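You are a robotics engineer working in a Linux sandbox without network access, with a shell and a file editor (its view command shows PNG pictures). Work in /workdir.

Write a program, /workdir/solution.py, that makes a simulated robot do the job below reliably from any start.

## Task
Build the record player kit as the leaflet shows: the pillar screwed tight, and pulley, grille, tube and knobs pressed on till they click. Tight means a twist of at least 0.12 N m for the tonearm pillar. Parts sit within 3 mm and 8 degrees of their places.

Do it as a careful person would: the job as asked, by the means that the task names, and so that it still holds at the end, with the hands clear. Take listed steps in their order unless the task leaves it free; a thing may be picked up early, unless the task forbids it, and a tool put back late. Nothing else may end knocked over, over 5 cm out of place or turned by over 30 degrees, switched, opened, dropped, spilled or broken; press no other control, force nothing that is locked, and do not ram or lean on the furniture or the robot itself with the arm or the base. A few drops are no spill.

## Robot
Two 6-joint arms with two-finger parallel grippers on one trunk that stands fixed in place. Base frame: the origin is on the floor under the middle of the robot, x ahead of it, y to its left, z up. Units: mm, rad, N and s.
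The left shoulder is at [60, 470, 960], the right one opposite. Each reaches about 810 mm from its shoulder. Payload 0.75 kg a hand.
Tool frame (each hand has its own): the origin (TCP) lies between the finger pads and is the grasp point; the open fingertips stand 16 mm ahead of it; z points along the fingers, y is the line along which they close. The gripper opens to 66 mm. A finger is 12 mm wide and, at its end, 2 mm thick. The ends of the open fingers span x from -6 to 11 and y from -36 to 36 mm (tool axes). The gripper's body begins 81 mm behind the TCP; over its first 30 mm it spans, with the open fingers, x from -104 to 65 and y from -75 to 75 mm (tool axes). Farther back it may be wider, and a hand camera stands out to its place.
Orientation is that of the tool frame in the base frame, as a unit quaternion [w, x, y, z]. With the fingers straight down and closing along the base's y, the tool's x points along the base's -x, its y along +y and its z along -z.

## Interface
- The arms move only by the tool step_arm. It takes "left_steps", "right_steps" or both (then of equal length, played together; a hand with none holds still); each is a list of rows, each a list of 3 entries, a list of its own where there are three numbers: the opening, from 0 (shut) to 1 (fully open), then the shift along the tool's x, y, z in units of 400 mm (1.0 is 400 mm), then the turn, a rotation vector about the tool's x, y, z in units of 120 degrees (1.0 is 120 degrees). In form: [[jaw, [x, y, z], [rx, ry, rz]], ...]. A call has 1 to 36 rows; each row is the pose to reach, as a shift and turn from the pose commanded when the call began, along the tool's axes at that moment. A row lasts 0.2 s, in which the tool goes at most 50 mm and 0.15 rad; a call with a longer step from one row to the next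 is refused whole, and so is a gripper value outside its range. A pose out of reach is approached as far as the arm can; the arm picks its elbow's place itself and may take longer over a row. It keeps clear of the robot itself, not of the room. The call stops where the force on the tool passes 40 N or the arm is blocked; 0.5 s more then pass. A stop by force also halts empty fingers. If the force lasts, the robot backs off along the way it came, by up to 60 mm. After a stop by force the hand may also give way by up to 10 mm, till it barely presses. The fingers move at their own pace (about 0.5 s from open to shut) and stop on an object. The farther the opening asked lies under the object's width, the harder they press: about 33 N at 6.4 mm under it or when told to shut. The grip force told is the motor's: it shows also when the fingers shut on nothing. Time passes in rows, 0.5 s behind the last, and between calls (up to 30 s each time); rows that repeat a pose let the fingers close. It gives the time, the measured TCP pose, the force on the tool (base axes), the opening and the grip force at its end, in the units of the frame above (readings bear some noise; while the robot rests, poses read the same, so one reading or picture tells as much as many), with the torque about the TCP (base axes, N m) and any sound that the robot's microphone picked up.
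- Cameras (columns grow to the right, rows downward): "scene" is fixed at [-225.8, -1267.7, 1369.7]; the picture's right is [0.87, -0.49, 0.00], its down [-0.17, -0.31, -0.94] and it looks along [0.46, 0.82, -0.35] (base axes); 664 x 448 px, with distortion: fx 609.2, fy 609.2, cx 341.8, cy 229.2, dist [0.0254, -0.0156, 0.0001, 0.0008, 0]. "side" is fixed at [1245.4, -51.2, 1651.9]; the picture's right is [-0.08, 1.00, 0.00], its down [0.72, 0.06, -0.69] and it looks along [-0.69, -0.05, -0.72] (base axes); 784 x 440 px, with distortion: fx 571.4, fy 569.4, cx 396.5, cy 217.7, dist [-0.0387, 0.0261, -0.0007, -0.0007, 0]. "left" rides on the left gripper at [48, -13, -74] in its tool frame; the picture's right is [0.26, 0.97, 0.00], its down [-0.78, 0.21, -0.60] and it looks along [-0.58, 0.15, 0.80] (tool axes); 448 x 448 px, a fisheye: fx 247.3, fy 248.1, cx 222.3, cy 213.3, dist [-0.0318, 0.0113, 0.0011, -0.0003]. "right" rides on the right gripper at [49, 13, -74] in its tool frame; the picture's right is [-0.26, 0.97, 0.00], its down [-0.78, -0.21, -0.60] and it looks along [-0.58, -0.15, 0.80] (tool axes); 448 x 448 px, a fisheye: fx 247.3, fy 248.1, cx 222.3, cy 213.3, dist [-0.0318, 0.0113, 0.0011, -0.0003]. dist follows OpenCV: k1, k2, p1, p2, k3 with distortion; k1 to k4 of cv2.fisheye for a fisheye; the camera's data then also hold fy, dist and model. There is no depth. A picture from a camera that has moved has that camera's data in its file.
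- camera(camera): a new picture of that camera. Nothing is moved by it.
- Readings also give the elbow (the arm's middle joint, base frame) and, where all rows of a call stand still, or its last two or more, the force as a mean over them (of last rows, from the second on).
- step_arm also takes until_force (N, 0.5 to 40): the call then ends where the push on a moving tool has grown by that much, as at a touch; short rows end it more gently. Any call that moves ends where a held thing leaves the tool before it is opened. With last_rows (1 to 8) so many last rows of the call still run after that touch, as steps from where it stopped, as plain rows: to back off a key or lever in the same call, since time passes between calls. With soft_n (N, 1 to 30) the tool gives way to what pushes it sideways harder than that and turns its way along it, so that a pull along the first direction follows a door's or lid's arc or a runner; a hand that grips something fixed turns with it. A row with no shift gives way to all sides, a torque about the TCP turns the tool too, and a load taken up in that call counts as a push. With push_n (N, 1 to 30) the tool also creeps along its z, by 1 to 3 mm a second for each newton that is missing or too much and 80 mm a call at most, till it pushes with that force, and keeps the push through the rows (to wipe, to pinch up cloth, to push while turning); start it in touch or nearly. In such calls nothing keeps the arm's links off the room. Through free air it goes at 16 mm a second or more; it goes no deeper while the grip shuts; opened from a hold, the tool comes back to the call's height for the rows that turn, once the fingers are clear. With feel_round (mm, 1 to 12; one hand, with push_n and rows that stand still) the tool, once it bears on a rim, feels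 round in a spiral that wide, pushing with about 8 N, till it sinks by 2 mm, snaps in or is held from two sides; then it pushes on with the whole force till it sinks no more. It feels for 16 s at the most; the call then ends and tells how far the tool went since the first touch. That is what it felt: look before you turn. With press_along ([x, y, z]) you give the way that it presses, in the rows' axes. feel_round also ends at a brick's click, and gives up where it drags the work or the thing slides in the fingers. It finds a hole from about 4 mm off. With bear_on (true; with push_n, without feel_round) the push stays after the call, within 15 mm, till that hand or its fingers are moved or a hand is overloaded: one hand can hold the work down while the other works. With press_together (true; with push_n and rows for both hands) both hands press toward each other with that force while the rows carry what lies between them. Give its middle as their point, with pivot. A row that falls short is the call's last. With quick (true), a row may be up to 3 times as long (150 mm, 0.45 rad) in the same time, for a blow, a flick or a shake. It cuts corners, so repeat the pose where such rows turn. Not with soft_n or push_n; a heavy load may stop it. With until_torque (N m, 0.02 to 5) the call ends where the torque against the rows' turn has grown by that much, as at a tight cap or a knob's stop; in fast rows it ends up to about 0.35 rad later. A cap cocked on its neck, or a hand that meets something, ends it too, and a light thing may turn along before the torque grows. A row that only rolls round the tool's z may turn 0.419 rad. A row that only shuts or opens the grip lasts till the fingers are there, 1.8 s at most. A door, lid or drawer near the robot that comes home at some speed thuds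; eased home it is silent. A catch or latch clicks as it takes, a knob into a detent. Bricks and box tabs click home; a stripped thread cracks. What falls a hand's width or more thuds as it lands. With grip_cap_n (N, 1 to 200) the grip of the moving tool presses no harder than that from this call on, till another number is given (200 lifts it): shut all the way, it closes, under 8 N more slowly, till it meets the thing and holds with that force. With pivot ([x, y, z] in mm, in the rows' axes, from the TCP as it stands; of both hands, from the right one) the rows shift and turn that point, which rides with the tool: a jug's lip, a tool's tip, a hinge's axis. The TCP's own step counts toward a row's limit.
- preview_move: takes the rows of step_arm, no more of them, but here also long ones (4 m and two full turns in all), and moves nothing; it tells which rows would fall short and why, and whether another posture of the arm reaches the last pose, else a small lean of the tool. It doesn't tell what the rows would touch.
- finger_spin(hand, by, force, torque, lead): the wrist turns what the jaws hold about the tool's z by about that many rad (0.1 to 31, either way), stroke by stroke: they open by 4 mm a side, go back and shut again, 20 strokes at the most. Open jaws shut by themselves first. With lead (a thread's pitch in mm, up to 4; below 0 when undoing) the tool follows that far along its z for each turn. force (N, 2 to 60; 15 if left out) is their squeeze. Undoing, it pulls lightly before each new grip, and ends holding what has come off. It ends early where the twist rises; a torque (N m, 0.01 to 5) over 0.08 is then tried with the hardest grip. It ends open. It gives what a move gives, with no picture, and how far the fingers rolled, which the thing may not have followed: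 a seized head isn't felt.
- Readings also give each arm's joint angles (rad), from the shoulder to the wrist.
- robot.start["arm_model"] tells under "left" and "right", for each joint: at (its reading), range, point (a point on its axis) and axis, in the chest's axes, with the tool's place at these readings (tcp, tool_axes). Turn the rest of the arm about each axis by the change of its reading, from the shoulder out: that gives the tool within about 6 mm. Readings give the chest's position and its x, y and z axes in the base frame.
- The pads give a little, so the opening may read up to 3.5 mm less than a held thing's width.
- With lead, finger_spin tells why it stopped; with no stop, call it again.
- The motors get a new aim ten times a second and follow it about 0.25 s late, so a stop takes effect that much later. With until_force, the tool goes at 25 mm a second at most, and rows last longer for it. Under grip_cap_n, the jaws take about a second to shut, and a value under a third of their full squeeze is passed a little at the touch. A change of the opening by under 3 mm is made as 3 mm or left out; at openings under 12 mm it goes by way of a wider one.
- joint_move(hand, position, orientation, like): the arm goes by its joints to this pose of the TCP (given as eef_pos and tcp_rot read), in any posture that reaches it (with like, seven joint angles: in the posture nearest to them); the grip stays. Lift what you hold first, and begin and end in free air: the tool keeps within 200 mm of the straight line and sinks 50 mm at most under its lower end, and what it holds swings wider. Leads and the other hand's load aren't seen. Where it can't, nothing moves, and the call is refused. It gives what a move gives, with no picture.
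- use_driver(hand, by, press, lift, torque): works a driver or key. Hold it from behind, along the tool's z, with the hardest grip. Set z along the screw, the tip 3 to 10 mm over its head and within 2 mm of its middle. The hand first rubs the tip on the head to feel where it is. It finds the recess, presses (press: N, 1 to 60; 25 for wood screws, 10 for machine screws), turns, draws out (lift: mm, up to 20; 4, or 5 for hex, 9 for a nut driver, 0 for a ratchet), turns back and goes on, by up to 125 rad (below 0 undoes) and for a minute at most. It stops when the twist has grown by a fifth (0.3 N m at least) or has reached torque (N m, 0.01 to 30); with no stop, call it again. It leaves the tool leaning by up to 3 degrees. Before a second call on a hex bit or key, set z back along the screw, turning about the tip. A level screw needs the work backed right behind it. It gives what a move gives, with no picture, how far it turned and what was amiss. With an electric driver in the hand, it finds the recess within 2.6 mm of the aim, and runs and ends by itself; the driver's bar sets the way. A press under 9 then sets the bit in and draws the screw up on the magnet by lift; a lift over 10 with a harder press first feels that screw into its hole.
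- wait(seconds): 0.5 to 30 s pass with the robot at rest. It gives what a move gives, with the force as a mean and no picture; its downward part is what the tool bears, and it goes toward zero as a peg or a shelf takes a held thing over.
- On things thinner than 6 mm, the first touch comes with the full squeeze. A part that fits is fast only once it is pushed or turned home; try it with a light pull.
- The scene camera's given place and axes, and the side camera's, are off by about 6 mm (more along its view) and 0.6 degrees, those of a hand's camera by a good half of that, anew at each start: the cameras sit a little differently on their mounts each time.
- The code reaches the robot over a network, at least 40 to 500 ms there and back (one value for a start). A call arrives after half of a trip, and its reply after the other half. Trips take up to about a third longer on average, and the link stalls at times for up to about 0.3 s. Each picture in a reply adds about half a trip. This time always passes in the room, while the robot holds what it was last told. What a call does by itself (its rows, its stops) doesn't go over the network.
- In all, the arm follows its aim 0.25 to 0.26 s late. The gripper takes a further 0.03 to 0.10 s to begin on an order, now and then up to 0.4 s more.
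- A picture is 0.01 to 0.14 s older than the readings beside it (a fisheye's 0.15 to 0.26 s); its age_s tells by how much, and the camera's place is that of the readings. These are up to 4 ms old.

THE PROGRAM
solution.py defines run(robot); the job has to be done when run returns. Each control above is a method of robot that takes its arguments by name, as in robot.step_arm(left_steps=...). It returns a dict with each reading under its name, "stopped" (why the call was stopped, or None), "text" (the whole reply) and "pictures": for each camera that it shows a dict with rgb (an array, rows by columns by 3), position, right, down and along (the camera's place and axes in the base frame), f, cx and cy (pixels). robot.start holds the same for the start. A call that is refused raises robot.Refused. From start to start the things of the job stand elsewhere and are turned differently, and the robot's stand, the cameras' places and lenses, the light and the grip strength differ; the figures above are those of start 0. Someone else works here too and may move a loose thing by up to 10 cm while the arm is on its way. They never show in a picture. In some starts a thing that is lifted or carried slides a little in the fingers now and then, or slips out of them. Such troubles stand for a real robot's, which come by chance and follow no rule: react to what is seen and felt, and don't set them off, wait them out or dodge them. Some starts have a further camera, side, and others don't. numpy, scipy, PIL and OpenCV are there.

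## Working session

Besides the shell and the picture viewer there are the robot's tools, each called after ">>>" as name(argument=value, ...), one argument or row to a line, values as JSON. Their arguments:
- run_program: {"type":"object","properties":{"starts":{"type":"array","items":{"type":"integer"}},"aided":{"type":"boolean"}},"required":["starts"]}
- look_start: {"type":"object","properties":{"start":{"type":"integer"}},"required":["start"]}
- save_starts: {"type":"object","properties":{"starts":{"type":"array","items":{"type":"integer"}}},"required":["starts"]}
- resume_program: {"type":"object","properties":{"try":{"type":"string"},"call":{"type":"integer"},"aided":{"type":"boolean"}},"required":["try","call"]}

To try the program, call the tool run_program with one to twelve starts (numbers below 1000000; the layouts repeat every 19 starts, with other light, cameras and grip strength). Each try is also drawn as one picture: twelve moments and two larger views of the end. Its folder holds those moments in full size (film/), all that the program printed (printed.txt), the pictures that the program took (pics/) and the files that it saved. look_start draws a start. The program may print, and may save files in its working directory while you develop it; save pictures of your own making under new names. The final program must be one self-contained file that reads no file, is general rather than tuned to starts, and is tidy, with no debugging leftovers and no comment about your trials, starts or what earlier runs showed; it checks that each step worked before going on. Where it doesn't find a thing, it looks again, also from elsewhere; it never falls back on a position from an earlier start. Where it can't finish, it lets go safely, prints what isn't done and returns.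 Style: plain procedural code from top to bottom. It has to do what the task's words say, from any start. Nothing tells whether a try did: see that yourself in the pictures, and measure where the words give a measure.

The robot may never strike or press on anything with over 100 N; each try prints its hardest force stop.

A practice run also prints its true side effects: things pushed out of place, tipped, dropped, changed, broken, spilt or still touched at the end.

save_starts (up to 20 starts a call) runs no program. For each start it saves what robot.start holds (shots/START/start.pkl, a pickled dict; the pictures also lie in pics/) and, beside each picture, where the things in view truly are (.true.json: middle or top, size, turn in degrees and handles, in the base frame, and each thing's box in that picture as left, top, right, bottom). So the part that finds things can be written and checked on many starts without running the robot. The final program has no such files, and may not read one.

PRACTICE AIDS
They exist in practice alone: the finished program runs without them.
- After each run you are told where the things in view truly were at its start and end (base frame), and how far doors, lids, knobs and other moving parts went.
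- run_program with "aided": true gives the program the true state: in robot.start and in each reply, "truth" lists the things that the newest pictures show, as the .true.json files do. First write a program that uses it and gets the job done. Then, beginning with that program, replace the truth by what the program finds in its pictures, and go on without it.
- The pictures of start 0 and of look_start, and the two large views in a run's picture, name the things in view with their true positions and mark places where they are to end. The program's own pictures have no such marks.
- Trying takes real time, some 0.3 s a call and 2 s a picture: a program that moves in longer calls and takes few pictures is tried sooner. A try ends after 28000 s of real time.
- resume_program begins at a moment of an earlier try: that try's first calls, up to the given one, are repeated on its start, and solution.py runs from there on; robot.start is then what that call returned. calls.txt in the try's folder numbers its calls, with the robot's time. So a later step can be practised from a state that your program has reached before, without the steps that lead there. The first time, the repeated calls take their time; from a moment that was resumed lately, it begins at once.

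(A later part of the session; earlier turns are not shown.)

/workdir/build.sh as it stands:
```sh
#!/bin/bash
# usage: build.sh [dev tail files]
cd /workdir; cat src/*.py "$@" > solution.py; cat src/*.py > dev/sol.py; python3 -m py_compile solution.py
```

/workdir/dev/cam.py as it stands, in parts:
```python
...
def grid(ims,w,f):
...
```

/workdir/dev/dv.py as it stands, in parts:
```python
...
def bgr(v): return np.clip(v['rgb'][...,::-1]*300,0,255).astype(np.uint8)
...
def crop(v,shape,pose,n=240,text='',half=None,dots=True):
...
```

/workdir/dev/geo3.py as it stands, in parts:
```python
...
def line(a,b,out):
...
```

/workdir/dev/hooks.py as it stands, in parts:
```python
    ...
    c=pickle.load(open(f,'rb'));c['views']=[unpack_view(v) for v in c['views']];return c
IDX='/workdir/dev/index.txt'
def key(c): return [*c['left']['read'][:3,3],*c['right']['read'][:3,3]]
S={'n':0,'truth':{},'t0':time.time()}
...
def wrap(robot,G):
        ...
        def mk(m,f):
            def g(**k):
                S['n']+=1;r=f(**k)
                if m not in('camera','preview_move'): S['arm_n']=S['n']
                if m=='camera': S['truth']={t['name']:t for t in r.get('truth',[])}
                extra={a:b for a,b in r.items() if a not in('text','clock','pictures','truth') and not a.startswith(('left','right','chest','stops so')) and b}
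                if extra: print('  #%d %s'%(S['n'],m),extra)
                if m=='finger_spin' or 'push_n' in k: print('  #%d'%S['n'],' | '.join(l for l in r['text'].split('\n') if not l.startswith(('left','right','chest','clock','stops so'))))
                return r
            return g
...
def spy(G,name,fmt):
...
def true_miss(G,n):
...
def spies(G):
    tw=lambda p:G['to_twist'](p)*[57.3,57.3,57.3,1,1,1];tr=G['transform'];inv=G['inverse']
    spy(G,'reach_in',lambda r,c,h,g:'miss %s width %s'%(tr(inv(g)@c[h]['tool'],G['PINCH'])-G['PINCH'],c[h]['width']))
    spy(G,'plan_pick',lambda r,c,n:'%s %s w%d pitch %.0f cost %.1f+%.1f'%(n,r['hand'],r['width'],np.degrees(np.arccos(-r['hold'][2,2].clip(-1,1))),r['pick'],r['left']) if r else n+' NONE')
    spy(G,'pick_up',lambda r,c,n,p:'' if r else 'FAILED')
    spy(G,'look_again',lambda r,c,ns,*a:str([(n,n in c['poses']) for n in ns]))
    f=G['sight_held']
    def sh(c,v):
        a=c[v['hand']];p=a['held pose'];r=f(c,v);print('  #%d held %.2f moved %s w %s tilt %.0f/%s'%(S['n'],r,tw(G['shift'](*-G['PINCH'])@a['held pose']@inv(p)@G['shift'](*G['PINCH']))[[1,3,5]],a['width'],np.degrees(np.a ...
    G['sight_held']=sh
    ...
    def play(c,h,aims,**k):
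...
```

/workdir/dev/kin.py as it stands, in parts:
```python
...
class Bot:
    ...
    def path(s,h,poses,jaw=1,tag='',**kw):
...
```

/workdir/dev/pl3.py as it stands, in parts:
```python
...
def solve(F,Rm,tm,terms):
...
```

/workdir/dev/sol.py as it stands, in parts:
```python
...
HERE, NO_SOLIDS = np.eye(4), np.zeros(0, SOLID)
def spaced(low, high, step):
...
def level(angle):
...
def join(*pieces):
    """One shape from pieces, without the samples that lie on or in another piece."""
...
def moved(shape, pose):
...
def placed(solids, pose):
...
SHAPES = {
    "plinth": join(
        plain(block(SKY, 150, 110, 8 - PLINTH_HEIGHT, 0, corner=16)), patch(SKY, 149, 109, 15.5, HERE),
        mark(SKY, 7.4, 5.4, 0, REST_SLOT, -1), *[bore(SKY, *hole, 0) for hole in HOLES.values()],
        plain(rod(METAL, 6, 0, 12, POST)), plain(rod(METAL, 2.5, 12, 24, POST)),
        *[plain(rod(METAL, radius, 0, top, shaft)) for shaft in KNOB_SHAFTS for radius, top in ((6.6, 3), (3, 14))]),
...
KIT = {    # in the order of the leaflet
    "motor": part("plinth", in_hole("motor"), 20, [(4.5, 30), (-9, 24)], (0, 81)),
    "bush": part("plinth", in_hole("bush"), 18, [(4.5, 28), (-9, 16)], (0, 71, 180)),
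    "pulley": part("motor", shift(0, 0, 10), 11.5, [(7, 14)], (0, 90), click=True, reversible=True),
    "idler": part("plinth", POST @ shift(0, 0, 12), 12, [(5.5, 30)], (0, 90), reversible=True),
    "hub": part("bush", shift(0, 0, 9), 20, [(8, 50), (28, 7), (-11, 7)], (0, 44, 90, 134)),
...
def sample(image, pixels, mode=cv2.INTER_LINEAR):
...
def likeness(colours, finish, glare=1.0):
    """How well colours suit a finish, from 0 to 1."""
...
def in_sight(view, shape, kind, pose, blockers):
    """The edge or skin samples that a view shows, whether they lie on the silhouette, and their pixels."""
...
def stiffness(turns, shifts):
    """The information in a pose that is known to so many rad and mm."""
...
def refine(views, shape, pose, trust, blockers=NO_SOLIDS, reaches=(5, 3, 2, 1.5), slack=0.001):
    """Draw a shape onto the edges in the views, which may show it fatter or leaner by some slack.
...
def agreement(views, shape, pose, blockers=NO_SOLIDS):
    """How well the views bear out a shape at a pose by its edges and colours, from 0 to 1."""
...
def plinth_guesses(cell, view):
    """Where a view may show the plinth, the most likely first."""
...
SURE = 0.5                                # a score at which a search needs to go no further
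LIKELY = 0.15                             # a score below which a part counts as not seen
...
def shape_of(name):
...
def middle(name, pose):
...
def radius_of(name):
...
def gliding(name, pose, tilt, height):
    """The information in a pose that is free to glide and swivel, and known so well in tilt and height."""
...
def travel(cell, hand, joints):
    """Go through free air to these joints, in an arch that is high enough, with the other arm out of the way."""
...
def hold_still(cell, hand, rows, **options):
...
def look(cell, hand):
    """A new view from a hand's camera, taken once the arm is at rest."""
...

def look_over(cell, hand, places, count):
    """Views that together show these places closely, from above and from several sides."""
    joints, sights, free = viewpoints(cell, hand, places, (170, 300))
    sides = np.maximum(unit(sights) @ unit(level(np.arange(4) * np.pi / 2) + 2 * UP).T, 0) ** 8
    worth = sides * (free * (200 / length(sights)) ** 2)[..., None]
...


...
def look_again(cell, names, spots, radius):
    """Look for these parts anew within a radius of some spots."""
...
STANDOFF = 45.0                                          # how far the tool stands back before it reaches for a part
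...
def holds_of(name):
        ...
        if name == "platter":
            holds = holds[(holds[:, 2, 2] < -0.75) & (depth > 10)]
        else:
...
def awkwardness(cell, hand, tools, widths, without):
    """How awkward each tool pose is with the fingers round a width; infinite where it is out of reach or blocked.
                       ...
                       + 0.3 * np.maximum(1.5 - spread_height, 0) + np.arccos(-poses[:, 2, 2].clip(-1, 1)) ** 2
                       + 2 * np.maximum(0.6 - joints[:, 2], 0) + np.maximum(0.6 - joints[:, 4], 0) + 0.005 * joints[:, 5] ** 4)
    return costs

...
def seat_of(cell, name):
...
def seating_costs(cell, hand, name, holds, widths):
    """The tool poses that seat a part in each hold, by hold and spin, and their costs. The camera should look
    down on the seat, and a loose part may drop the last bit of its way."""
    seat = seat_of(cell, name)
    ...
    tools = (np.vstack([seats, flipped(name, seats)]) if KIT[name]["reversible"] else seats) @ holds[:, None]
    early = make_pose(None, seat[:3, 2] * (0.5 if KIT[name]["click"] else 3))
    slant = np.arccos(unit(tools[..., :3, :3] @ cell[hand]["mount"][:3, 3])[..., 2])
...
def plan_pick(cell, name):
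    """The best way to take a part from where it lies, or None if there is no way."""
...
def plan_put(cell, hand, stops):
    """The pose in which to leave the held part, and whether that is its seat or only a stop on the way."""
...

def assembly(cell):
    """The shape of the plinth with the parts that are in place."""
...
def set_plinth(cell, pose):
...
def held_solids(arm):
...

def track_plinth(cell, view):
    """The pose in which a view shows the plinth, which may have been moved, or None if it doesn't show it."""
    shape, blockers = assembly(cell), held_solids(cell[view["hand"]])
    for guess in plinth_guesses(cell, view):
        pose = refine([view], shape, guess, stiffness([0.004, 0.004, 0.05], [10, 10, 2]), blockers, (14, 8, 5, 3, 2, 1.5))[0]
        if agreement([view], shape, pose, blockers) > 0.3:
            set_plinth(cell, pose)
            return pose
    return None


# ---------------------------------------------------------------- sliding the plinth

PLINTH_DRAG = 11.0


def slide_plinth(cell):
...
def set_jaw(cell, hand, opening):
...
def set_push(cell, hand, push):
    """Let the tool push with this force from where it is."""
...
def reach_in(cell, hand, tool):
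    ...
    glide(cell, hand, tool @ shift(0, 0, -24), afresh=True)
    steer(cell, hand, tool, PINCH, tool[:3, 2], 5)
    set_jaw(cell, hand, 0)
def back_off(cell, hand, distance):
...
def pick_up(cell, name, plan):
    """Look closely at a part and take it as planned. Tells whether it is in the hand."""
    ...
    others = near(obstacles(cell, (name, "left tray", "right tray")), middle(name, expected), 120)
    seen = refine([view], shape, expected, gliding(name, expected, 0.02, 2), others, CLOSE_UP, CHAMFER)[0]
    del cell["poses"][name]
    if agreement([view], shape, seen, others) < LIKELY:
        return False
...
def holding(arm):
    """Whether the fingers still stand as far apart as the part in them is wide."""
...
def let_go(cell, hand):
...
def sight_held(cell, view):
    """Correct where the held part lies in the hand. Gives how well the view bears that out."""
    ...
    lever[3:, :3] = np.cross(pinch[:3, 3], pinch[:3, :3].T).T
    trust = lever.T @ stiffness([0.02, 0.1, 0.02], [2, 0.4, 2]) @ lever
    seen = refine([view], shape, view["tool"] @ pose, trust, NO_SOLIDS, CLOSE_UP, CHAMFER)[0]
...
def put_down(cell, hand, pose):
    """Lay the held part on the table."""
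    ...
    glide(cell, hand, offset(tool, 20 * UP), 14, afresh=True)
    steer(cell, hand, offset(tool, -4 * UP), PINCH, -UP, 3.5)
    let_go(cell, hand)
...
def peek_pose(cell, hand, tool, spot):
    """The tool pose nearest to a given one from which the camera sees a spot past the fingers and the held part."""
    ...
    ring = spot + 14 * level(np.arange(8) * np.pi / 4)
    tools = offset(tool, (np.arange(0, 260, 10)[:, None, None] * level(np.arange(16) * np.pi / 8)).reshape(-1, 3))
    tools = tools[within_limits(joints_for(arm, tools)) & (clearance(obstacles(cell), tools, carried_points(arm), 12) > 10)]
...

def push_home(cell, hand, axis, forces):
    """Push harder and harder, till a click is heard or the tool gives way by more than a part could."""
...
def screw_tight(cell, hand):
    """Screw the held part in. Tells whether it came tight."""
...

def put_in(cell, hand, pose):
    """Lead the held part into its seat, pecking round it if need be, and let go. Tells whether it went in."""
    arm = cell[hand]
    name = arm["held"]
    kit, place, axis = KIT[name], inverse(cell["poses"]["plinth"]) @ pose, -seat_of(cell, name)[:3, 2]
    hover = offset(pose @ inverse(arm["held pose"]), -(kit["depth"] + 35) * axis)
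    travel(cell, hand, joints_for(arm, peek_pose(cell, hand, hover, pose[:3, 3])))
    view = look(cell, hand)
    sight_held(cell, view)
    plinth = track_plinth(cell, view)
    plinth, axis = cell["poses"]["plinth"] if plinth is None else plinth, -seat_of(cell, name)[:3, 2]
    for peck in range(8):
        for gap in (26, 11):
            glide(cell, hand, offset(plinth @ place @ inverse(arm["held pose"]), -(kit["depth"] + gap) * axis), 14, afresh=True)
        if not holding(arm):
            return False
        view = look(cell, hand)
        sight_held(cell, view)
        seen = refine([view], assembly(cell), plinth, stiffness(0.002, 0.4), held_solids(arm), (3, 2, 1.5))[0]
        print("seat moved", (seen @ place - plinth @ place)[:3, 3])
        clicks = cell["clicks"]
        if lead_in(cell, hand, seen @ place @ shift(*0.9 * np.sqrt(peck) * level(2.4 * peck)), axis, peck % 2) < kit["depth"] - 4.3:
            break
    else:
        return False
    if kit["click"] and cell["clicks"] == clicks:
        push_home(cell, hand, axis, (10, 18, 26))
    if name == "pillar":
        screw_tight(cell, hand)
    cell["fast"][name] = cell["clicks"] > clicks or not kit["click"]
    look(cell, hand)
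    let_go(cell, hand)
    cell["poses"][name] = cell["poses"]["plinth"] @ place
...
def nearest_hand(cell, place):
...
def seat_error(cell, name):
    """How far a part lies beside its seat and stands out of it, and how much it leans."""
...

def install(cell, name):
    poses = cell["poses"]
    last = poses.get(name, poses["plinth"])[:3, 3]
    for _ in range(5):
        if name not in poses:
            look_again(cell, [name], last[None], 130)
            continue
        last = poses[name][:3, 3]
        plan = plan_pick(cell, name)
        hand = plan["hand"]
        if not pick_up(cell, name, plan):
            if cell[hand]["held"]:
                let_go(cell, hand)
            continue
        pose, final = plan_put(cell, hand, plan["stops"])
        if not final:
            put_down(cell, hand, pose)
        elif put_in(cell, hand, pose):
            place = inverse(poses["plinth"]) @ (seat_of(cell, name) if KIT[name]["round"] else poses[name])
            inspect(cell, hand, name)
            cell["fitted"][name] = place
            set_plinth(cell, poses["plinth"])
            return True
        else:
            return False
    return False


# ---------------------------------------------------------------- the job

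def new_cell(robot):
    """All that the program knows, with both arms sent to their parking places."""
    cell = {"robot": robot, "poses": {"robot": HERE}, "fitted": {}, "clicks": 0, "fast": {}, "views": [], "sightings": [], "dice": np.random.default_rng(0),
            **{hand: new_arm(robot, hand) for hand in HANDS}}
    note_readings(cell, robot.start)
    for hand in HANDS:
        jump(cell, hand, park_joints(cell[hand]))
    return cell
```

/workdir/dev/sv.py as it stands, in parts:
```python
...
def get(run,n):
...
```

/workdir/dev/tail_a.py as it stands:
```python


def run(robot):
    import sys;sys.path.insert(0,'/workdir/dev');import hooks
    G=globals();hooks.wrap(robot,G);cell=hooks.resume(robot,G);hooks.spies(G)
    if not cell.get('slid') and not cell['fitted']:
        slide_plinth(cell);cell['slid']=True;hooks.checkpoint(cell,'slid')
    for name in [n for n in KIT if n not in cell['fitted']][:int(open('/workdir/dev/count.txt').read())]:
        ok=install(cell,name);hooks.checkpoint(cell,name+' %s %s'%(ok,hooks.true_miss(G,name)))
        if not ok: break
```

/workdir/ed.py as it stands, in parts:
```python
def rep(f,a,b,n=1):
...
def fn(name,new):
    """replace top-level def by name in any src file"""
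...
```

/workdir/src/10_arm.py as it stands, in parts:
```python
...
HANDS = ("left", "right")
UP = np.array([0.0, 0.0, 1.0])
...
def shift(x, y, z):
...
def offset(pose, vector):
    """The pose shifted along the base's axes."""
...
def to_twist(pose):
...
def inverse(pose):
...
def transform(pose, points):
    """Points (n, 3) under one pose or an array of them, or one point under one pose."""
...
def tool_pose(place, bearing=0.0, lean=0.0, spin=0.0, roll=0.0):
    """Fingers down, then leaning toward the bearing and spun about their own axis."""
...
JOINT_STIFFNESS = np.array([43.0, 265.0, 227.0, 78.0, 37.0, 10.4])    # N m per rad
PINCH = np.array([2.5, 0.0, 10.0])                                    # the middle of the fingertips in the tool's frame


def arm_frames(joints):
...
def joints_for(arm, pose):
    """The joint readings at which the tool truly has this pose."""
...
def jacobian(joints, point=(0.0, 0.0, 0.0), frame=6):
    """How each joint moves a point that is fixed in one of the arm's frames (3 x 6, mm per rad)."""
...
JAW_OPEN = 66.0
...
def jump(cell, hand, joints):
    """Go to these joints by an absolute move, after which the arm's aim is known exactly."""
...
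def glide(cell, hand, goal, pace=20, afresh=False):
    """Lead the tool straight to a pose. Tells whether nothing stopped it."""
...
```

```bash
cd /workdir && cat > /tmp/e3.py <<'EOF'
import sys;sys.path.insert(0,'/workdir')
from ed import *
fn('steer','''
def steer(cell, hand, goal, point, axis, pace, force):
    """Edge a point of the tool along an axis to its goal, a step at a time, while the wrist keeps it in line.
    It gives up where the tool bears down with some force or falls behind. Gives how far the point still has to go."""
    arm, ease, across = cell[hand], np.array([0, 0, 0.02, 1, 1, 0]), np.eye(3) - np.outer(axis, axis)
    miss = transform(goal, point) - transform(arm["tool"], point)
    due, free_loads = miss @ axis, [max(arm["load"], 2)]
    while 0.6 < miss @ axis < due + 6 - 16 * axis[2] and arm["load"] < np.median(free_loads) + force:
        before, stride = miss @ axis, np.clip(miss @ axis, 1.5, pace)
        moves = across @ jacobian(arm["joints"] + arm["offsets"], point)
        sideways = 0.45 * ease * (np.linalg.solve(moves * ease @ moves.T + 200 * np.eye(3), across @ miss) @ moves)
        onward = joints_for(arm, offset(arm["tool"], stride * axis)) - arm["joints"]
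        due -= stride if play(cell, hand, [arm["aim"] + onward + np.clip(sideways, -0.01, 0.01)]) else np.inf
        miss = transform(goal, point) - transform(arm["tool"], point)
        if before - miss @ axis > 0.6 * stride:
            free_loads.append(arm["load"])
    return miss @ axis
''')
rep('70','steer(cell, hand, tool, PINCH, tool[:3, 2], 5)','steer(cell, hand, tool, PINCH, tool[:3, 2], 5, 4.5)')
rep('70','PINCH, -UP, 3.5)','PINCH, -UP, 3.5, 2.5)')
fn('assembly','''
def assembly(cell, *others):
    """The shape of the plinth with the parts that are in place, and with some others where they lie."""
    places = {**cell["fitted"], **{name: inverse(cell["poses"]["plinth"]) @ cell["poses"][name] for name in others}}
    return join(SHAPES["plinth"], *[moved(shape_of(name), place) for name, place in places.items()])
''')
fn('assembly','''
def assembly(cell, without=None):
    """The shape of the plinth with the parts on it."""
    return join(SHAPES["plinth"], *[moved(shape_of(name), place) for name, place in cell["fitted"].items() if name != without])


def forget(cell, name):
    cell["poses"].pop(name, None)
    cell["fitted"].pop(name, None)
''')
fn('lead_in','''
def lead_in(cell, hand, goal, axis):
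    """Edge the held part toward its goal, and feel round for the way in where it bears on a rim. Tells whether it went in."""
    arm = cell[hand]
    depth, point, tool = KIT[arm["held"]]["depth"], arm["held pose"][:3, 3], goal @ inverse(arm["held pose"])
    short = depth - 5.5 + steer(cell, hand, offset(tool, (5.5 - depth) * axis), point, axis, 1.8, 2.5)
    print("entry", transform(arm["tool"], point) - goal[:3, 3] + depth * axis, cell["reply"][hand + "_ft_force"])
    sunk = 0.0
    if short > depth - 4.8:
        hold_still(cell, hand, 2, push_n=4, feel_round=4, press_along=(axis @ arm["read"][:3, :3]).tolist())
        jump(cell, hand, arm["joints"])
        sunk = short - (goal[:3, 3] - transform(arm["tool"], point)) @ axis
        print("felt", transform(arm["tool"], point) - goal[:3, 3] + depth * axis, cell["reply"][hand + "_ft_force"])
        if sunk < 2 and short - sunk > depth - 4:
            return False
    steer(cell, hand, offset(arm["tool"], (short - sunk + 3) * axis), point, axis, 3.5, 5)
    print("left", transform(arm["tool"], point) - goal[:3, 3], cell["reply"][hand + "_ft_force"])
    return True
''')
fn('push_home','''
def press(cell, name):
    """Press with the fingertips on a part that stands in its seat, harder and harder till it clicks."""
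    shape, poses = shape_of(name), cell["poses"]
    body = placed(shape["solids"], poses[name])[-1 if name == "tube" else 0]
    spot = body["frame"][:3, 3] + body["frame"][:3, 2] * np.sign(body["frame"][2, 2]) * body["half"][2]
    opening = 0 if KIT[name]["click"] else min(1.1 * body["half"][0], 24)
    bearings, leans, spins = np.reshape(np.meshgrid(spaced(0, 2 * np.pi, 0.2), np.arange(0, 0.6, 0.1), [0, np.pi]), (3, -1))
    tools = tool_pose(spot, bearings, leans, spins) @ shift(*-FINGERTIP)
    costs = np.array([awkwardness(cell, hand, tools, np.array([opening]), (name,)) + joints_for(cell[hand], tools)[:, 1] for hand in HANDS])
    side, best = np.unravel_index((costs + 3 * leans ** 2 + 3 * np.abs(tools[:, :2, 0] @ body["frame"][:2, 2])).argmin(), costs.shape)
    hand, arm, hold = HANDS[side], cell[HANDS[side]], inverse(poses["plinth"]) @ tools[best]
    arm["jaw"] = JAW_OPEN
    travel(cell, hand, joints_for(arm, offset(tools[best], STANDOFF * UP)))
    plinth = track_plinth(cell, look(cell, hand))
    if plinth is None:
        return
    set_jaw(cell, hand, opening)
    glide(cell, hand, offset(plinth @ hold, 15 * UP), afresh=True)
    clicks = cell["clicks"]
    steer(cell, hand, offset(plinth @ hold, -4 * UP), FINGERTIP, -UP, 3.5, 4)
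    lowest = spot[2] - seat_error(cell, name)[1] - 8
    for force in (10, 18, 18, 25, 25, 31, 31):
        if cell["clicks"] > clicks or transform(arm["tool"], FINGERTIP)[2] < lowest or not set_push(cell, hand, -force * UP):
            break
        print("pressed", force, transform(arm["tool"], FINGERTIP) - transform(plinth @ hold, FINGERTIP), cell["reply"][hand + "_ft_force"])
    cell["fast"][name] |= cell["clicks"] > clicks
    set_push(cell, hand, 0 * UP)
    back_off(cell, hand, STANDOFF)
''')
rep('10',"in the tool's frame\n","in the tool's frame\nFINGERTIP = np.array([3.4, 0.0, 15.9])                                # and their very end\n")
fn('put_in','''
def put_in(cell, hand, pose):
    """Lead the held part into its seat, trying round it if need be, and let go. Tells whether it went in."""
    arm = cell[hand]
    name = arm["held"]
    kit, place, axis = KIT[name], inverse(cell["poses"]["plinth"]) @ pose, -seat_of(cell, name)[:3, 2]
    hover = offset(pose @ inverse(arm["held pose"]), -(kit["depth"] + 35) * axis)
    travel(cell, hand, joints_for(arm, peek_pose(cell, hand, hover, pose[:3, 3])))
    view = look(cell, hand)
    sight_held(cell, view)
    plinth = track_plinth(cell, view)
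    plinth, axis, clicks = cell["poses"]["plinth"] if plinth is None else plinth, -seat_of(cell, name)[:3, 2], cell["clicks"]
    for attempt in range(5):
        for gap in (26, 11):
            glide(cell, hand, offset(plinth @ place @ inverse(arm["held pose"]), -(kit["depth"] + gap) * axis), 14, afresh=True)
        if not holding(arm):
            return False
        view = look(cell, hand)
        sight_held(cell, view)
        seen = refine([view], assembly(cell), plinth, stiffness(0.002, 0.4), held_solids(arm), (3, 2, 1.5))[0]
        if lead_in(cell, hand, seen @ place @ shift(*1.2 * np.sqrt(attempt) * level(2.4 * attempt)), axis):
            break
    else:
        return False
    if name == "pillar":
        screw_tight(cell, hand)
    cell["fast"][name] = cell["clicks"] > clicks or not kit["click"]
    let_go(cell, hand)
    cell["fitted"][name] = place
    set_plinth(cell, cell["poses"]["plinth"])
    return True
''')
fn('inspect','''
def inspect(cell, name):
    """Look at a part on the plinth from several sides and note its pose, or forget it if the part isn't there."""
    shape, poses, views = shape_of(name), cell["poses"], []
    centre = middle(name, poses[name])
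    hand = next((hand for hand in HANDS if not cell[hand]["parked"]), nearest_hand(cell, centre))
    for view in look_over(cell, hand, centre + radius_of(name) * level(np.arange(6.0)), 3, 1.0):
        plinth = track_plinth(cell, view)
        if plinth is not None:
            views.append(dict(view, pose=inverse(plinth) @ view["pose"]))
    others, outward = assembly(cell, name)["solids"], (inverse(poses["plinth"]) @ seat_of(cell, name))[:3, 2]
    place = offset(cell["fitted"][name], -seat_error(cell, name)[1] * outward)
    fits = [refine(views, shape, offset(place, proud * outward), stiffness(0.04, 2), others, slack=0.3)[0]
            for proud in np.arange(0, KIT[name]["depth"] + 3, 4) if views]
    scores = [agreement(views, shape, fit, others) for fit in fits]
    forget(cell, name)
    if max(scores, default=0) > LIKELY:
        cell["fitted"][name] = fits[np.argmax(scores)]
        set_plinth(cell, poses["plinth"])
    return len(views), max(scores, default=0)
''')
fn('install','''
def install(cell, name):
    poses, kit = cell["poses"], KIT[name]
    last, pressed = poses.get(name, poses["plinth"])[:3, 3], 0
    for _ in range(8):
        if name not in poses:
            look_again(cell, [name], last[None], 130)
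            continue
        last = poses[name][:3, 3]
        if name in cell["fitted"]:
            aside, proud, lean = seat_error(cell, name)
            if cell["fast"][name] and np.hypot(aside, proud) < (2.8 if pressed else 2) and lean < 0.1:
                if kit["round"]:
                    cell["fitted"][name] = inverse(poses["plinth"]) @ seat_of(cell, name)
                set_plinth(cell, poses["plinth"])
                return True
            if pressed < 2 and aside < 6 and proud < kit["depth"] - 1.5 and lean < 0.3:
                press(cell, name)
                inspect(cell, name)
                pressed += 1
                continue
            return False
        plan = plan_pick(cell, name)
        hand = plan["hand"]
        if not pick_up(cell, name, plan):
            if cell[hand]["held"]:
                let_go(cell, hand)
            continue
        pose, final = plan_put(cell, hand, plan["stops"])
        if not final:
            put_down(cell, hand, pose)
        elif put_in(cell, hand, pose):
            inspect(cell, name)
        else:
            return False
    return False
''')
rep('70','''    del cell["poses"][name]
    if agreement''','''    forget(cell, name)
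    if agreement''')
rep('70','gliding(name, expected, 0.02, 2)','gliding(name, expected, 0.008, 1.5)')
rep('70','stiffness([0.02, 0.1, 0.02], [2, 0.4, 2])','stiffness([0.004, 0.012, 0.004], [1.5, 0.4, 1.5])')
rep('50','def look_over(cell, hand, places, count):','def look_over(cell, hand, places, count, steepness=2.0):')
rep('50','+ 2 * UP).T','+ steepness * UP).T')
rep('60','''+ 0.005 * joints[:, 5] ** 4)''','''+ 0.005 * joints[:, 5] ** 4
                       + 6 * np.maximum(joints[:, 1] - 1.1, 0))''')
H='/workdir/dev/hooks.py'
rep(H,"    f=G['sight_held']","""    spy(G,'inspect',lambda r,c,n:'%d views %.2f at %s err %s %s'%(*r,G['middle'](n,c['fitted'][n]),np.array(G['seat_error'](c,n))*[1,1,57.3],true_miss(G,n)) if n in c['fitted'] else 'NOT SEEN %s %s'%(r,true_miss(G,n)))
    spy(G,'track_plinth',lambda r,*a:'NONE' if r is None else '')
    f=G['sight_held']""")
rep(H,"""                if extra: print('  #%d %s'%(S['n'],m),extra)
                if m=='finger_spin' or 'push_n' in k: print('  #%d'%S['n'],' | '.join(l for l in r['text'].split('\\n') if not l.startswith(('left','right','chest','clock','stops so'))))""","""                if extra or m=='finger_spin' or 'push_n' in k: print('  #%d'%S['n'],' | '.join(l for l in r['text'].split('\\n') if not l.startswith(('left','right','chest','clock','stops so'))).replace('; the commanded pose is now the measured one','').replace('it sank and bears again, or is held from two sides','SANK').replace('tool went since the first touch','went').replace('stopped in row','row'))""")
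rep(H,"if m=='camera': S['truth']={t['name']:t for t in r.get('truth',[])}","if m=='camera': S['truth']={**S['truth'],**{t['name']:t for t in r.get('truth',[])}}")
rep('/workdir/dev/tail_a.py',"name+' %s %s'%(ok,hooks.true_miss(G,name))","name+' %s'%ok")
EOF
python3 /tmp/e3.py && ./build.sh dev/tail_a.py && echo 7 > dev/count.txt
```

```text
(no output)
```

>>> resume_program(
  try="012_start0",
  call=186,
  aided=true,
)

```text
start 0: the program ran to its end; ended at 612 s after 259 calls; force stops 0; side effects: player platter is still touched; picture: runs/021_start0/film.png
truly, at the start (base frame, mm): player plinth middle [550.0, 70.0, 772.0], turned -90.0 degrees; brass bearing bush middle [514.0, 237.0, 752.0], turned -27.0 degrees; small motor middle [444.0, 231.0, 755.0], turned -3.0 degrees; rubber idler wheel middle [511.0, -314.0, 751.0], turned -91.0 degrees; drive hub middle [447.0, 339.0, 770.0], turned 48.0 degrees; turntable platter middle [600.0, 380.0, 765.0], turned 0.0 degrees; singles adapter middle [440.0, -333.0, 751.0], turned -90.0 degrees; forked arm rest middle [590.0, -210.0, 782.0], turned -90.0 degrees; tonearm middle [547.0, -145.0, 764.0], turned -90.0 degrees; counterweight middle [519.0, -92.0, 749.0], turned -11.0 degrees; pickup cartridge middle [569.0, -262.0, 758.0], turned -180.0 degrees; small speaker middle [724.0, -314.0, 755.0], turned 152.0 degrees; motor pulley middle [623.0, -220.0, 753.0], turned 31.0 degrees; tonearm pillar middle [690.0, -222.0, 757.0], turned 114.0 degrees; speaker grille middle [590.0, -333.0, 753.0], turned -90.0 degrees; amplifier tube middle [681.0, -156.0, 756.0], turned 51.0 degrees
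truly, at the end (base frame, mm): player plinth middle [293.0, 38.0, 772.0], turned -91.0 degrees; brass bearing bush middle [294.0, 93.0, 777.0], turned -164.0 degrees; small motor middle [259.0, 142.0, 781.0], turned -73.0 degrees; rubber idler wheel middle [277.0, 130.0, 798.0], turned 78.0 degrees; drive hub middle [293.0, 92.0, 801.0], turned -80.0 degrees; turntable platter middle [258.0, 66.0, 806.0], turned -155.0 degrees; singles adapter middle [440.0, -333.0, 751.0], turned -90.0 degrees; forked arm rest middle [590.0, -210.0, 782.0], turned -90.0 degrees; tonearm middle [547.0, -145.0, 764.0], turned -90.0 degrees; counterweight middle [518.0, -94.0, 749.0], turned -10.0 degrees; pickup cartridge middle [569.0, -262.0, 758.0], turned -180.0 degrees; small speaker middle [724.0, -314.0, 755.0], turned 152.0 degrees; motor pulley middle [259.0, 142.0, 797.0], turned 41.0 degrees; tonearm pillar middle [690.0, -222.0, 757.0], turned 111.0 degrees; speaker grille middle [590.0, -333.0, 753.0], turned -90.0 degrees; amplifier tube middle [681.0, -156.0, 757.0], turned 51.0 degrees
 inspect 2 views 0.20 at [-55.6   0.5   5.3] err [0.8 9.8 2.1] TRUE [-56.   0.   7.] tilt 2
pressed 10 [-0.1 -0.5  0.5] [-2.4, 1.1, 5.9]
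pressed 18 [-0.5 -0.6  0.1] [0.5, -0.6, 11.4]
pressed 18 [-0.5 -0.6  0. ] [-0.4, 0.1, 14.0]
pressed 25 [-0.7  0.  -2.5] [1.5, -2.5, 15.0]
pressed 25 [-0.7  0.  -5.2] [1.3, -3.9, 14.3]
pressed 31 [-1.1 -0.3 -9.7] [3.3, -4.1, 17.8]
pressed 31 [-1.  -0.3 -9.8] [1.7, -2.9, 25.2]
  #259 inspect 3 views 0.58 at [-55.5  -0.5  -4.8] err [ 0.7 -0.3  1.5] TRUE [-56.  -1.  -3.] tilt 0
== bush True: call 258, clock 360, cpu 3, real 120
  #259 plan_pick pulley right w14 pitch 45 cost 0.9+1.4
  #271 reach_in miss [0.4 0.  0.4] width 12.8
  #275 held 0.32 moved [-0.  -0.4 -0.1] w 12.8 tilt 0/1
  #279 held 0.37 moved [ 0.   0.  -0.2] w 12.8 tilt 1/1
entry [-0.5 -1.1 -7.6] [-5.3, -8.9, 2.4]
left [0.6 1.  0.6] [-4.6, -8.1, 8.8]
  #309 inspect 3 views 0.22 at [-104.2  -35.9   17.2] err [0.8 0.2 1.6] TRUE [-103.4  -36.8   18. ] tilt 0
pressed 10 [0.3 0.  0.6] [0.2, 1.5, 8.1]
pressed 18 [0.3 0.  0.5] [-0.9, 0.3, 14.4]
pressed 18 [0.3 0.  0.5] [-0.7, 0.2, 14.6]
  #324 heard: snap
pressed 25 [ 0.5  0.3 -0.4] [-0.5, 0.8, 20.9]
  #335 inspect 3 views 0.28 at [-104.7  -35.8   16.7] err [ 0.3 -0.3  1.3] TRUE [-103.4  -36.8   17. ] tilt 0
== pulley True: call 334, clock 462, cpu 5, real 219
  #335 plan_pick idler right w30 pitch 22 cost 0.2+0.2
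  #346 reach_in miss [-0.2 -0.2  0.3] width 28.9
  #350 held 0.62 moved [ 0.  -0.3  0.9] w 28.9 tilt 1/1
  #355 held 0.49 moved [-0.   0.1 -0.1] w 28.9 tilt 0/0
entry [-0.1 -0.7 -5.7] [0.3, -0.7, 2.4]
left [ 0.3  0.7 -1.1] [2.7, 0.6, 12.2]
  #383 inspect 3 views 0.66 at [-92.1 -17.2  17.5] err [0.2 0.  1.2] TRUE [-91.7 -17.6  18. ] tilt 0
== idler True: call 382, clock 523, cpu 6, real 278
  #383 plan_pick hub left w50 pitch 22 cost 0.2+0.2
  #395 reach_in miss [-0.4 -0.6  1.1] width 48.4
  #399 held 0.41 moved [ 0.1  0.3 -2.2] w 48.4 tilt 1/1
  #403 held 0.46 moved [0.2 0.  0.1] w 48.4 tilt 0/1
entry [-0.5  0.3 -5.1] [-0.9, 1.9, 1.2]
left [-0.5 -0.1  0.7] [-1.1, 2.6, 8.7]
  #428 inspect 3 views 0.46 at [-54.9  -0.1  19.2] err [0.1 0.2 0.3] TRUE [-55.  -1.  20.] tilt 0
== hub True: call 427, clock 583, cpu 8, real 339
  #428 plan_pick platter left w43 pitch 0 cost 0.6+0.0
  #439 reach_in miss [ 0.  -1.5 -0.3] width 43.9
  #443 held 0.54 moved [-0.2  0.3 -0.3] w 43.9 tilt 1/1
  #443 track_plinth NONE
  #444 row 13 (left hand): the held thing left the tool
== platter False: call 445, clock 612, cpu 8, real 369
```

```bash
cd /workdir && head -12 runs/021_start0/printed.txt | cut -c1-150; tail -7 runs/021_start0/trace.txt | sed 's/  */ /g; s/\[ /[/g' | cut -c1-170; ls runs/021_start0/film; cd dev; python3 - <<'EOF'
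import cv2,glob,numpy as np
from sv import *
F=sorted(glob.glob('/workdir/runs/021_start0/film/*'))
ims=[cv2.imread(f) for f in F[-2:]];print([i.shape for i in ims])
v,c,T=get('021_0',443);ims=[cv2.resize(i,None,fx=448/i.shape[0],fy=448/i.shape[0]) for i in ims]+[bgr(v)]
print(v['tool'][:3,3],c['left']['held pose'][:3,3],[ (t['name'],t['centre']) for t in T.values() if 'platter' in t['name']])
cv2.imwrite('/workdir/v/a.png',np.hstack(ims))
EOF
```

```text
resume /workdir/runs/012_start0/ck186.pkl 186 0.3
  #186 plan_pick bush left w28 pitch 45 cost 0.3+0.6
  #197 reach_in miss [0.7 0.8 3.2] width 26.7
  #201 held 0.43 moved [ 0.  -1.1 -1. ] w 26.7 tilt 0/3
  #205 held 0.44 moved [ 0.   0.  -0.1] w 26.7 tilt 0/3
entry [-0.4  0.7 -3.4] [-4.8, 5.0, 3.9]
  #215 the left went: [0.5, 0.3, -6.3]
felt [-0.2  1.3 -9.4] [0.2, -0.2, -2.2]
left [-0.1  1.2  8.5] [-3.6, 6.5, 9.4]
  #231 track_plinth NONE
  #231 inspect 2 views 0.20 at [-55.6   0.5   5.3] err [0.8 9.8 2.1] TRUE [-56.   0.   7.] tilt 2
pressed 10 [-0.1 -0.5  0.5] [-2.4, 1.1, 5.9]
#438 l n1 daim [-0. 2.6 0.5 -1.2 0.8 0. ] dq [-0.7 -0.3 3.4 0.3 -6. -0.6] lead [3.9 13.4 5.6 -2.3 3.7 -0.7] F [3.3, -0.5, 0.1] w 52.0
#439 l n2 daim [0. 0. 0. 0. 0. 0.] dq [1.2 -0.1 0.3 -3.5 2.3 -0.3] lead [2.6 13.5 5.3 1.2 1.4 -0.4] F [3.0, -0.3, 2.5] w 43.9
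#440 l n6 daim [1.5 -88.1 -36.8 -1.5 85.5 -3.4] dq [0.1 -47.3 -17.7 -0.2 86.2 -0.1] lead [4. -27.4 -13.6 -0.2 0.5 -3.7] F [0.2, -0.3, -8.0] w 43.9
#441 l n24 daim [-1178.8 -207.7 224.6 9.4 31.3 1459.5] dq [-1171.8 -249.4 223. 8. 27.7 1454.8] lead [-3. 11.8 -11.7 1.5 4.7 0.9] F [-1.2, 3.4, -2.2] w 43.9
#442 l n1 daim [0. 0. 0. 0. 0. 0.] dq [0. 0. 0. 0. 0. 0.] lead [-3. 11.8 -11.7 1.5 4.7 0.9] F [-0.8, 4.0, -3.7] w 43.9
#444 l n14 daim [303.8 -166.3 331.9 -11.7 -145.2 298.1] dq [300.8 -177.4 308.4 -10.4 -140.9 299.1] lead [0. 20. 11.3 0.4 0.5 -0.1] F [-1.9, 2.7, -0.5] w 0.0
#445 l n4 daim [19.1 14.3 27.3 5.3 -53.7 22.9] dq [13.6 8.4 17.8 1.2 -55.9 16.5] lead [5.5 26. 20.7 4.5 3. 6.3] F [0.7, -0.3, 2.0] w 0.0
00_257s.png
01_272s.png
02_309s.png
03_326s.png
04_369s.png
05_388s.png
06_431s.png
07_456s.png
08_507s.png
09_534s.png
10_593s.png
11_612s.png
[(400, 640, 3), (400, 640, 3)]
[182.  -17.6 876.6] [ 2.5  0.  19. ] [('turntable platter', [179.0, -15.0, 863.0])]
```

View /workdir/v/a.png

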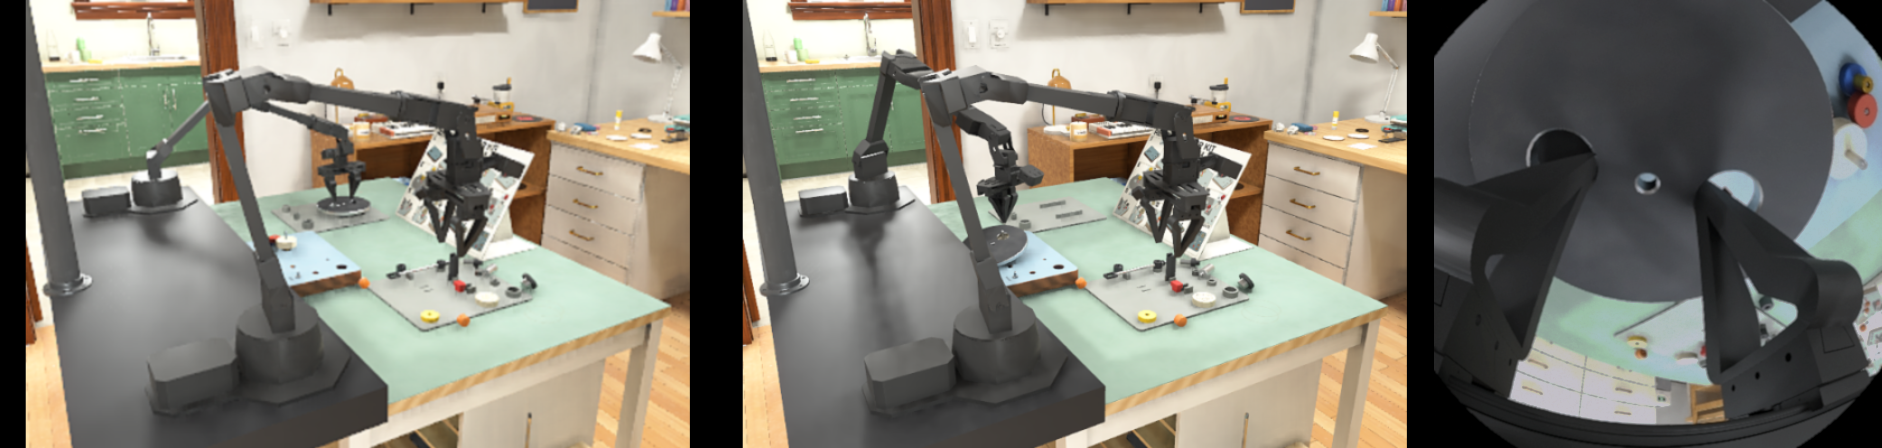

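```bash
cd /workdir/dev && export OMP_NUM_THREADS=1 && ls ../runs/021_start0/v*.pkl | sed 's/.*\/v//; s/.pkl//' | sort -n | tr '\n' ' '; python3 sv.py 021_0 225r 228r 231r 303r 306r 309r 332r 335r
```

```text
189 201 205 225 228 231 234 253 256 259 263 275 279 303 306 309 313 329 332 335 339 350 355 377 380 383 387 399 403 422 425 428 431 443 
```

View /workdir/v/a.png

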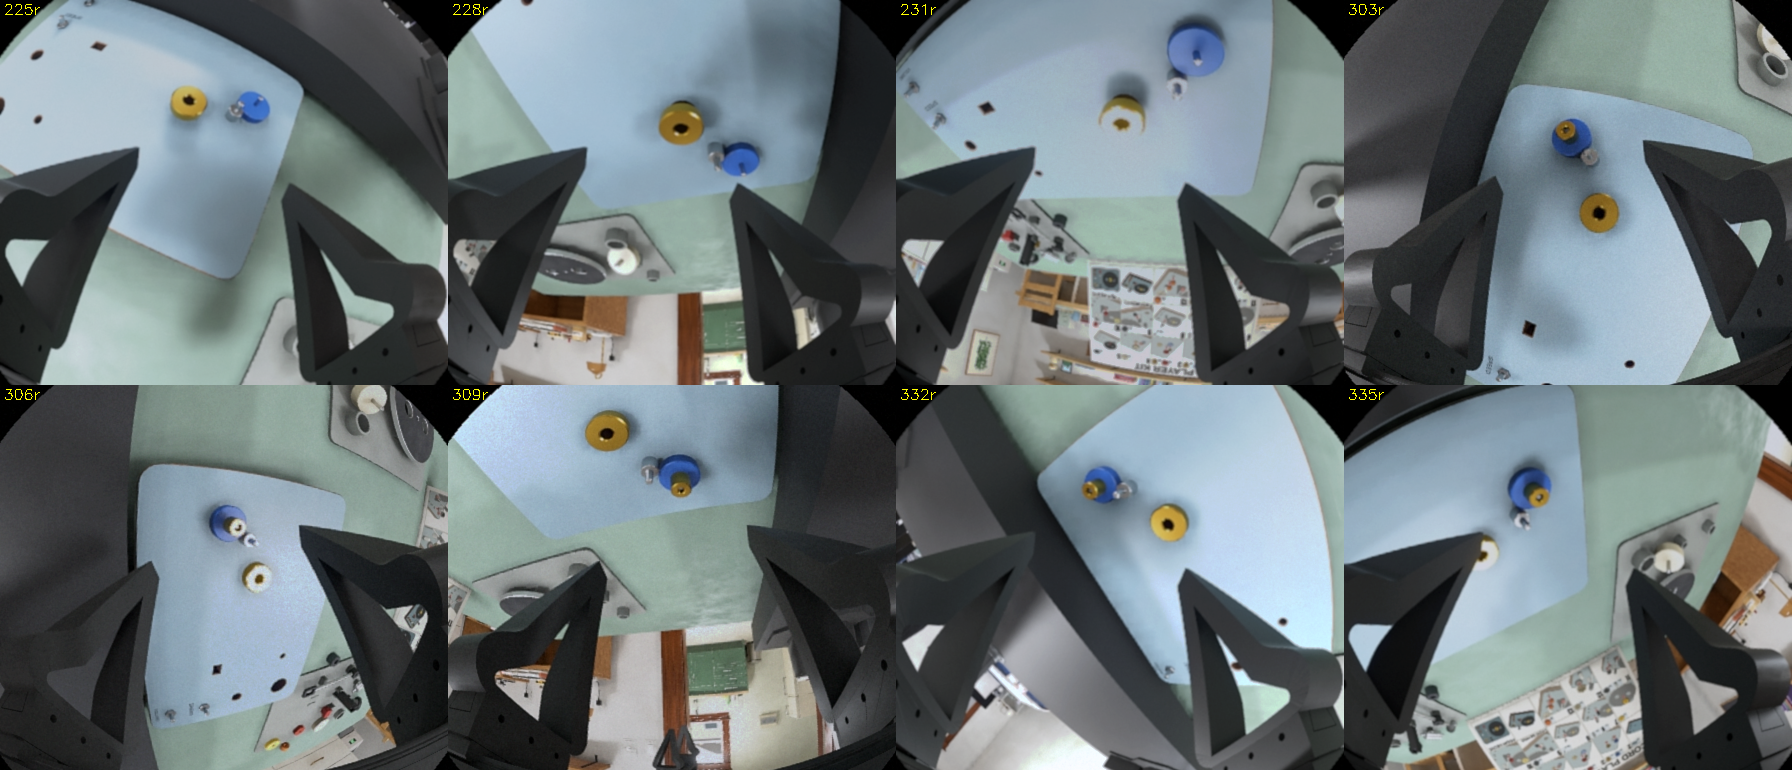

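```bash
cd /workdir/dev && export OMP_NUM_THREADS=1 && cat > t13.py <<'EOF'
# t13.py run name call... : redo an inspection offline
from sv import *
run,name=sys.argv[1:3];V=[get(run,n) for n in sys.argv[3:]];c=V[0][1];views=[v for v,_,_ in V]
for v in views:
    p=refine([v],assembly(c),c['poses']['plinth'],stiffness([0.004,0.004,0.05],[10,10,2]),NO_SOLIDS,(14,8,5,3,2,1.5))[0]
    sk,_,px,_=in_sight(v,assembly(c),'skin',p,NO_SOLIDS)
    print('plinth %.2f colour %.2f'%(agreement([v],assembly(c),p),likeness(sample(v['rgb'],px),sk['finish']).mean()),to_twist(inverse(c['poses']['plinth'])@p)*[1e3,1e3,1e3,1,1,1],np.median(sample(v['rgb'],px),0))
sol.look_over=lambda *a:views
print(inspect(c,name));ims=[]
if name in c['fitted']: print(middle(name,c['fitted'][name]),np.array(seat_error(c,name))*[1,1,57.3])
pl=c['fitted'].get(name,get(run,sys.argv[3])[1]['fitted'][name])
for v in views:
    p=track_plinth(c,v);p=c['poses']['plinth'] if p is None else p
    ims+=[crop(v,shape_of(name),p@pl,260,'%.2f'%agreement([v],shape_of(name),p@pl,placed(assembly(c,name)['solids'],p))),crop(v,shape_of(name),p@pl,260,dots=False)]
grid(ims,6,'/workdir/v/a.png')
EOF
python3 t13.py 021_0 pulley 303 306 309; cp ../v/a.png ../v/b.png; python3 t13.py 021_0 bush 225 228 231; python3 -c "
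import cv2,numpy as np;cv2.imwrite('../v/a.png',np.vstack([cv2.imread('../v/a.png'),cv2.imread('../v/b.png')]))"
```

```text
plinth 0.56 colour 0.90 [-0.1 -4.9  8.5  4.3 -1.   0.4] [0.4 0.4 0.4]
plinth 0.45 colour 0.81 [-0.1  0.6  7.3  4.6 -1.   0.2] [0.5 0.6 0.6]
plinth 0.46 colour 0.90 [ 2.1 -1.7  3.4  4.  -1.3  0.1] [0.4 0.4 0.4]
(3, np.float64(0.22191593166762186))
[-104.3  -35.8   17.1] [0.7 0.1 1.6]
plinth 0.51 colour 0.87 [-2.1  0.1  1.  -0.1  0.3  0. ] [0.5 0.5 0.6]
plinth 0.24 colour 0.82 [-0.8  1.  -0.9  0.6 -0.1  0.2] [0.4 0.4 0.6]
plinth 0.35 colour 0.82 [-2.1  0.8 -0.7 -0.2  0.1  0. ] [0.5 0.5 0.6]
(2, np.float64(0.20438245473950553))
[-55.6   0.5   5.3] [0.8 9.8 2. ]
```

View /workdir/v/a.png

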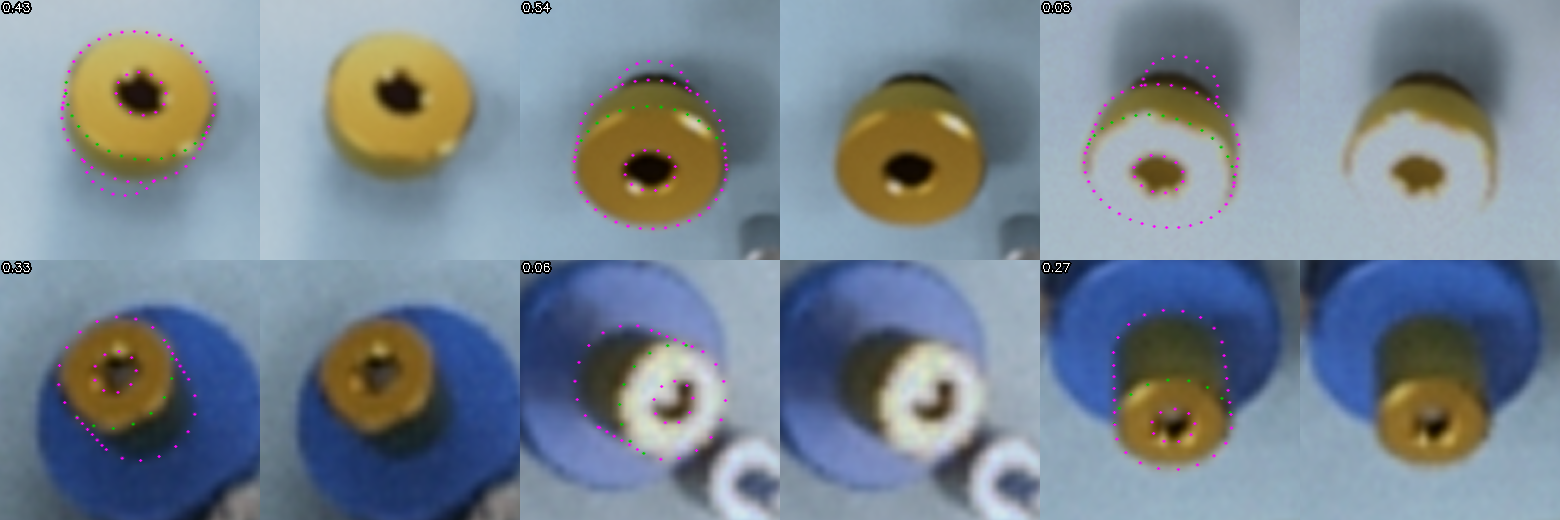

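```bash
cd /workdir && cat > /tmp/e4.py <<'EOF'
import sys;sys.path.insert(0,'/workdir')
from ed import *
fn('track_plinth','''
def track_plinth(cell, view):
    """The pose in which a view shows the plinth, which may have been moved, or None if it doesn't show it."""
    shape, blockers = assembly(cell), np.concatenate([held_solids(cell[view["hand"]]), SHAPES["robot"]["solids"]])
    best, seen = LIKELY, None
    for guess in plinth_guesses(cell, view):
        pose = refine([view], shape, guess, stiffness([0.004, 0.004, 0.05], [10, 10, 2]), blockers, (14, 8, 5, 3, 2, 1.5))[0]
        score = agreement([view], shape, pose, blockers)
        if score > best:
            best, seen = 1.15 * score, pose
        if score > SURE:
            break
    if seen is not None:
        set_plinth(cell, seen)
    return seen
''')
rep('60','(holds[:, 2, 2] < -0.75) & (depth > 10)','(holds[:, 2, 2] < -0.75) & (depth < 13)')
rep('60','(0.5 if KIT[name]["click"] else 3)','min(KIT[name]["depth"] - 6.5, 7)')
rep('60','and a loose part may drop the last bit of its way','and the part may be let go before the last bit of its way')
rep('70','np.arange(0, 260, 10)','np.arange(0, 110, 10)')
rep('70','if max(scores, default=0) > LIKELY:','if max(scores, default=0) > EXPECTED:')
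rep('70','if agreement([view], shape, seen, others) < LIKELY:','if agreement([view], shape, seen, others) < EXPECTED:')
rep('45','PERCH =','EXPECTED = 0.09                           # the same for a part at the place where it should be\nPERCH =')
EOF
python3 /tmp/e4.py && ./build.sh dev/tail_a.py && echo 4 > dev/count.txt
```

```text
(no output)
```

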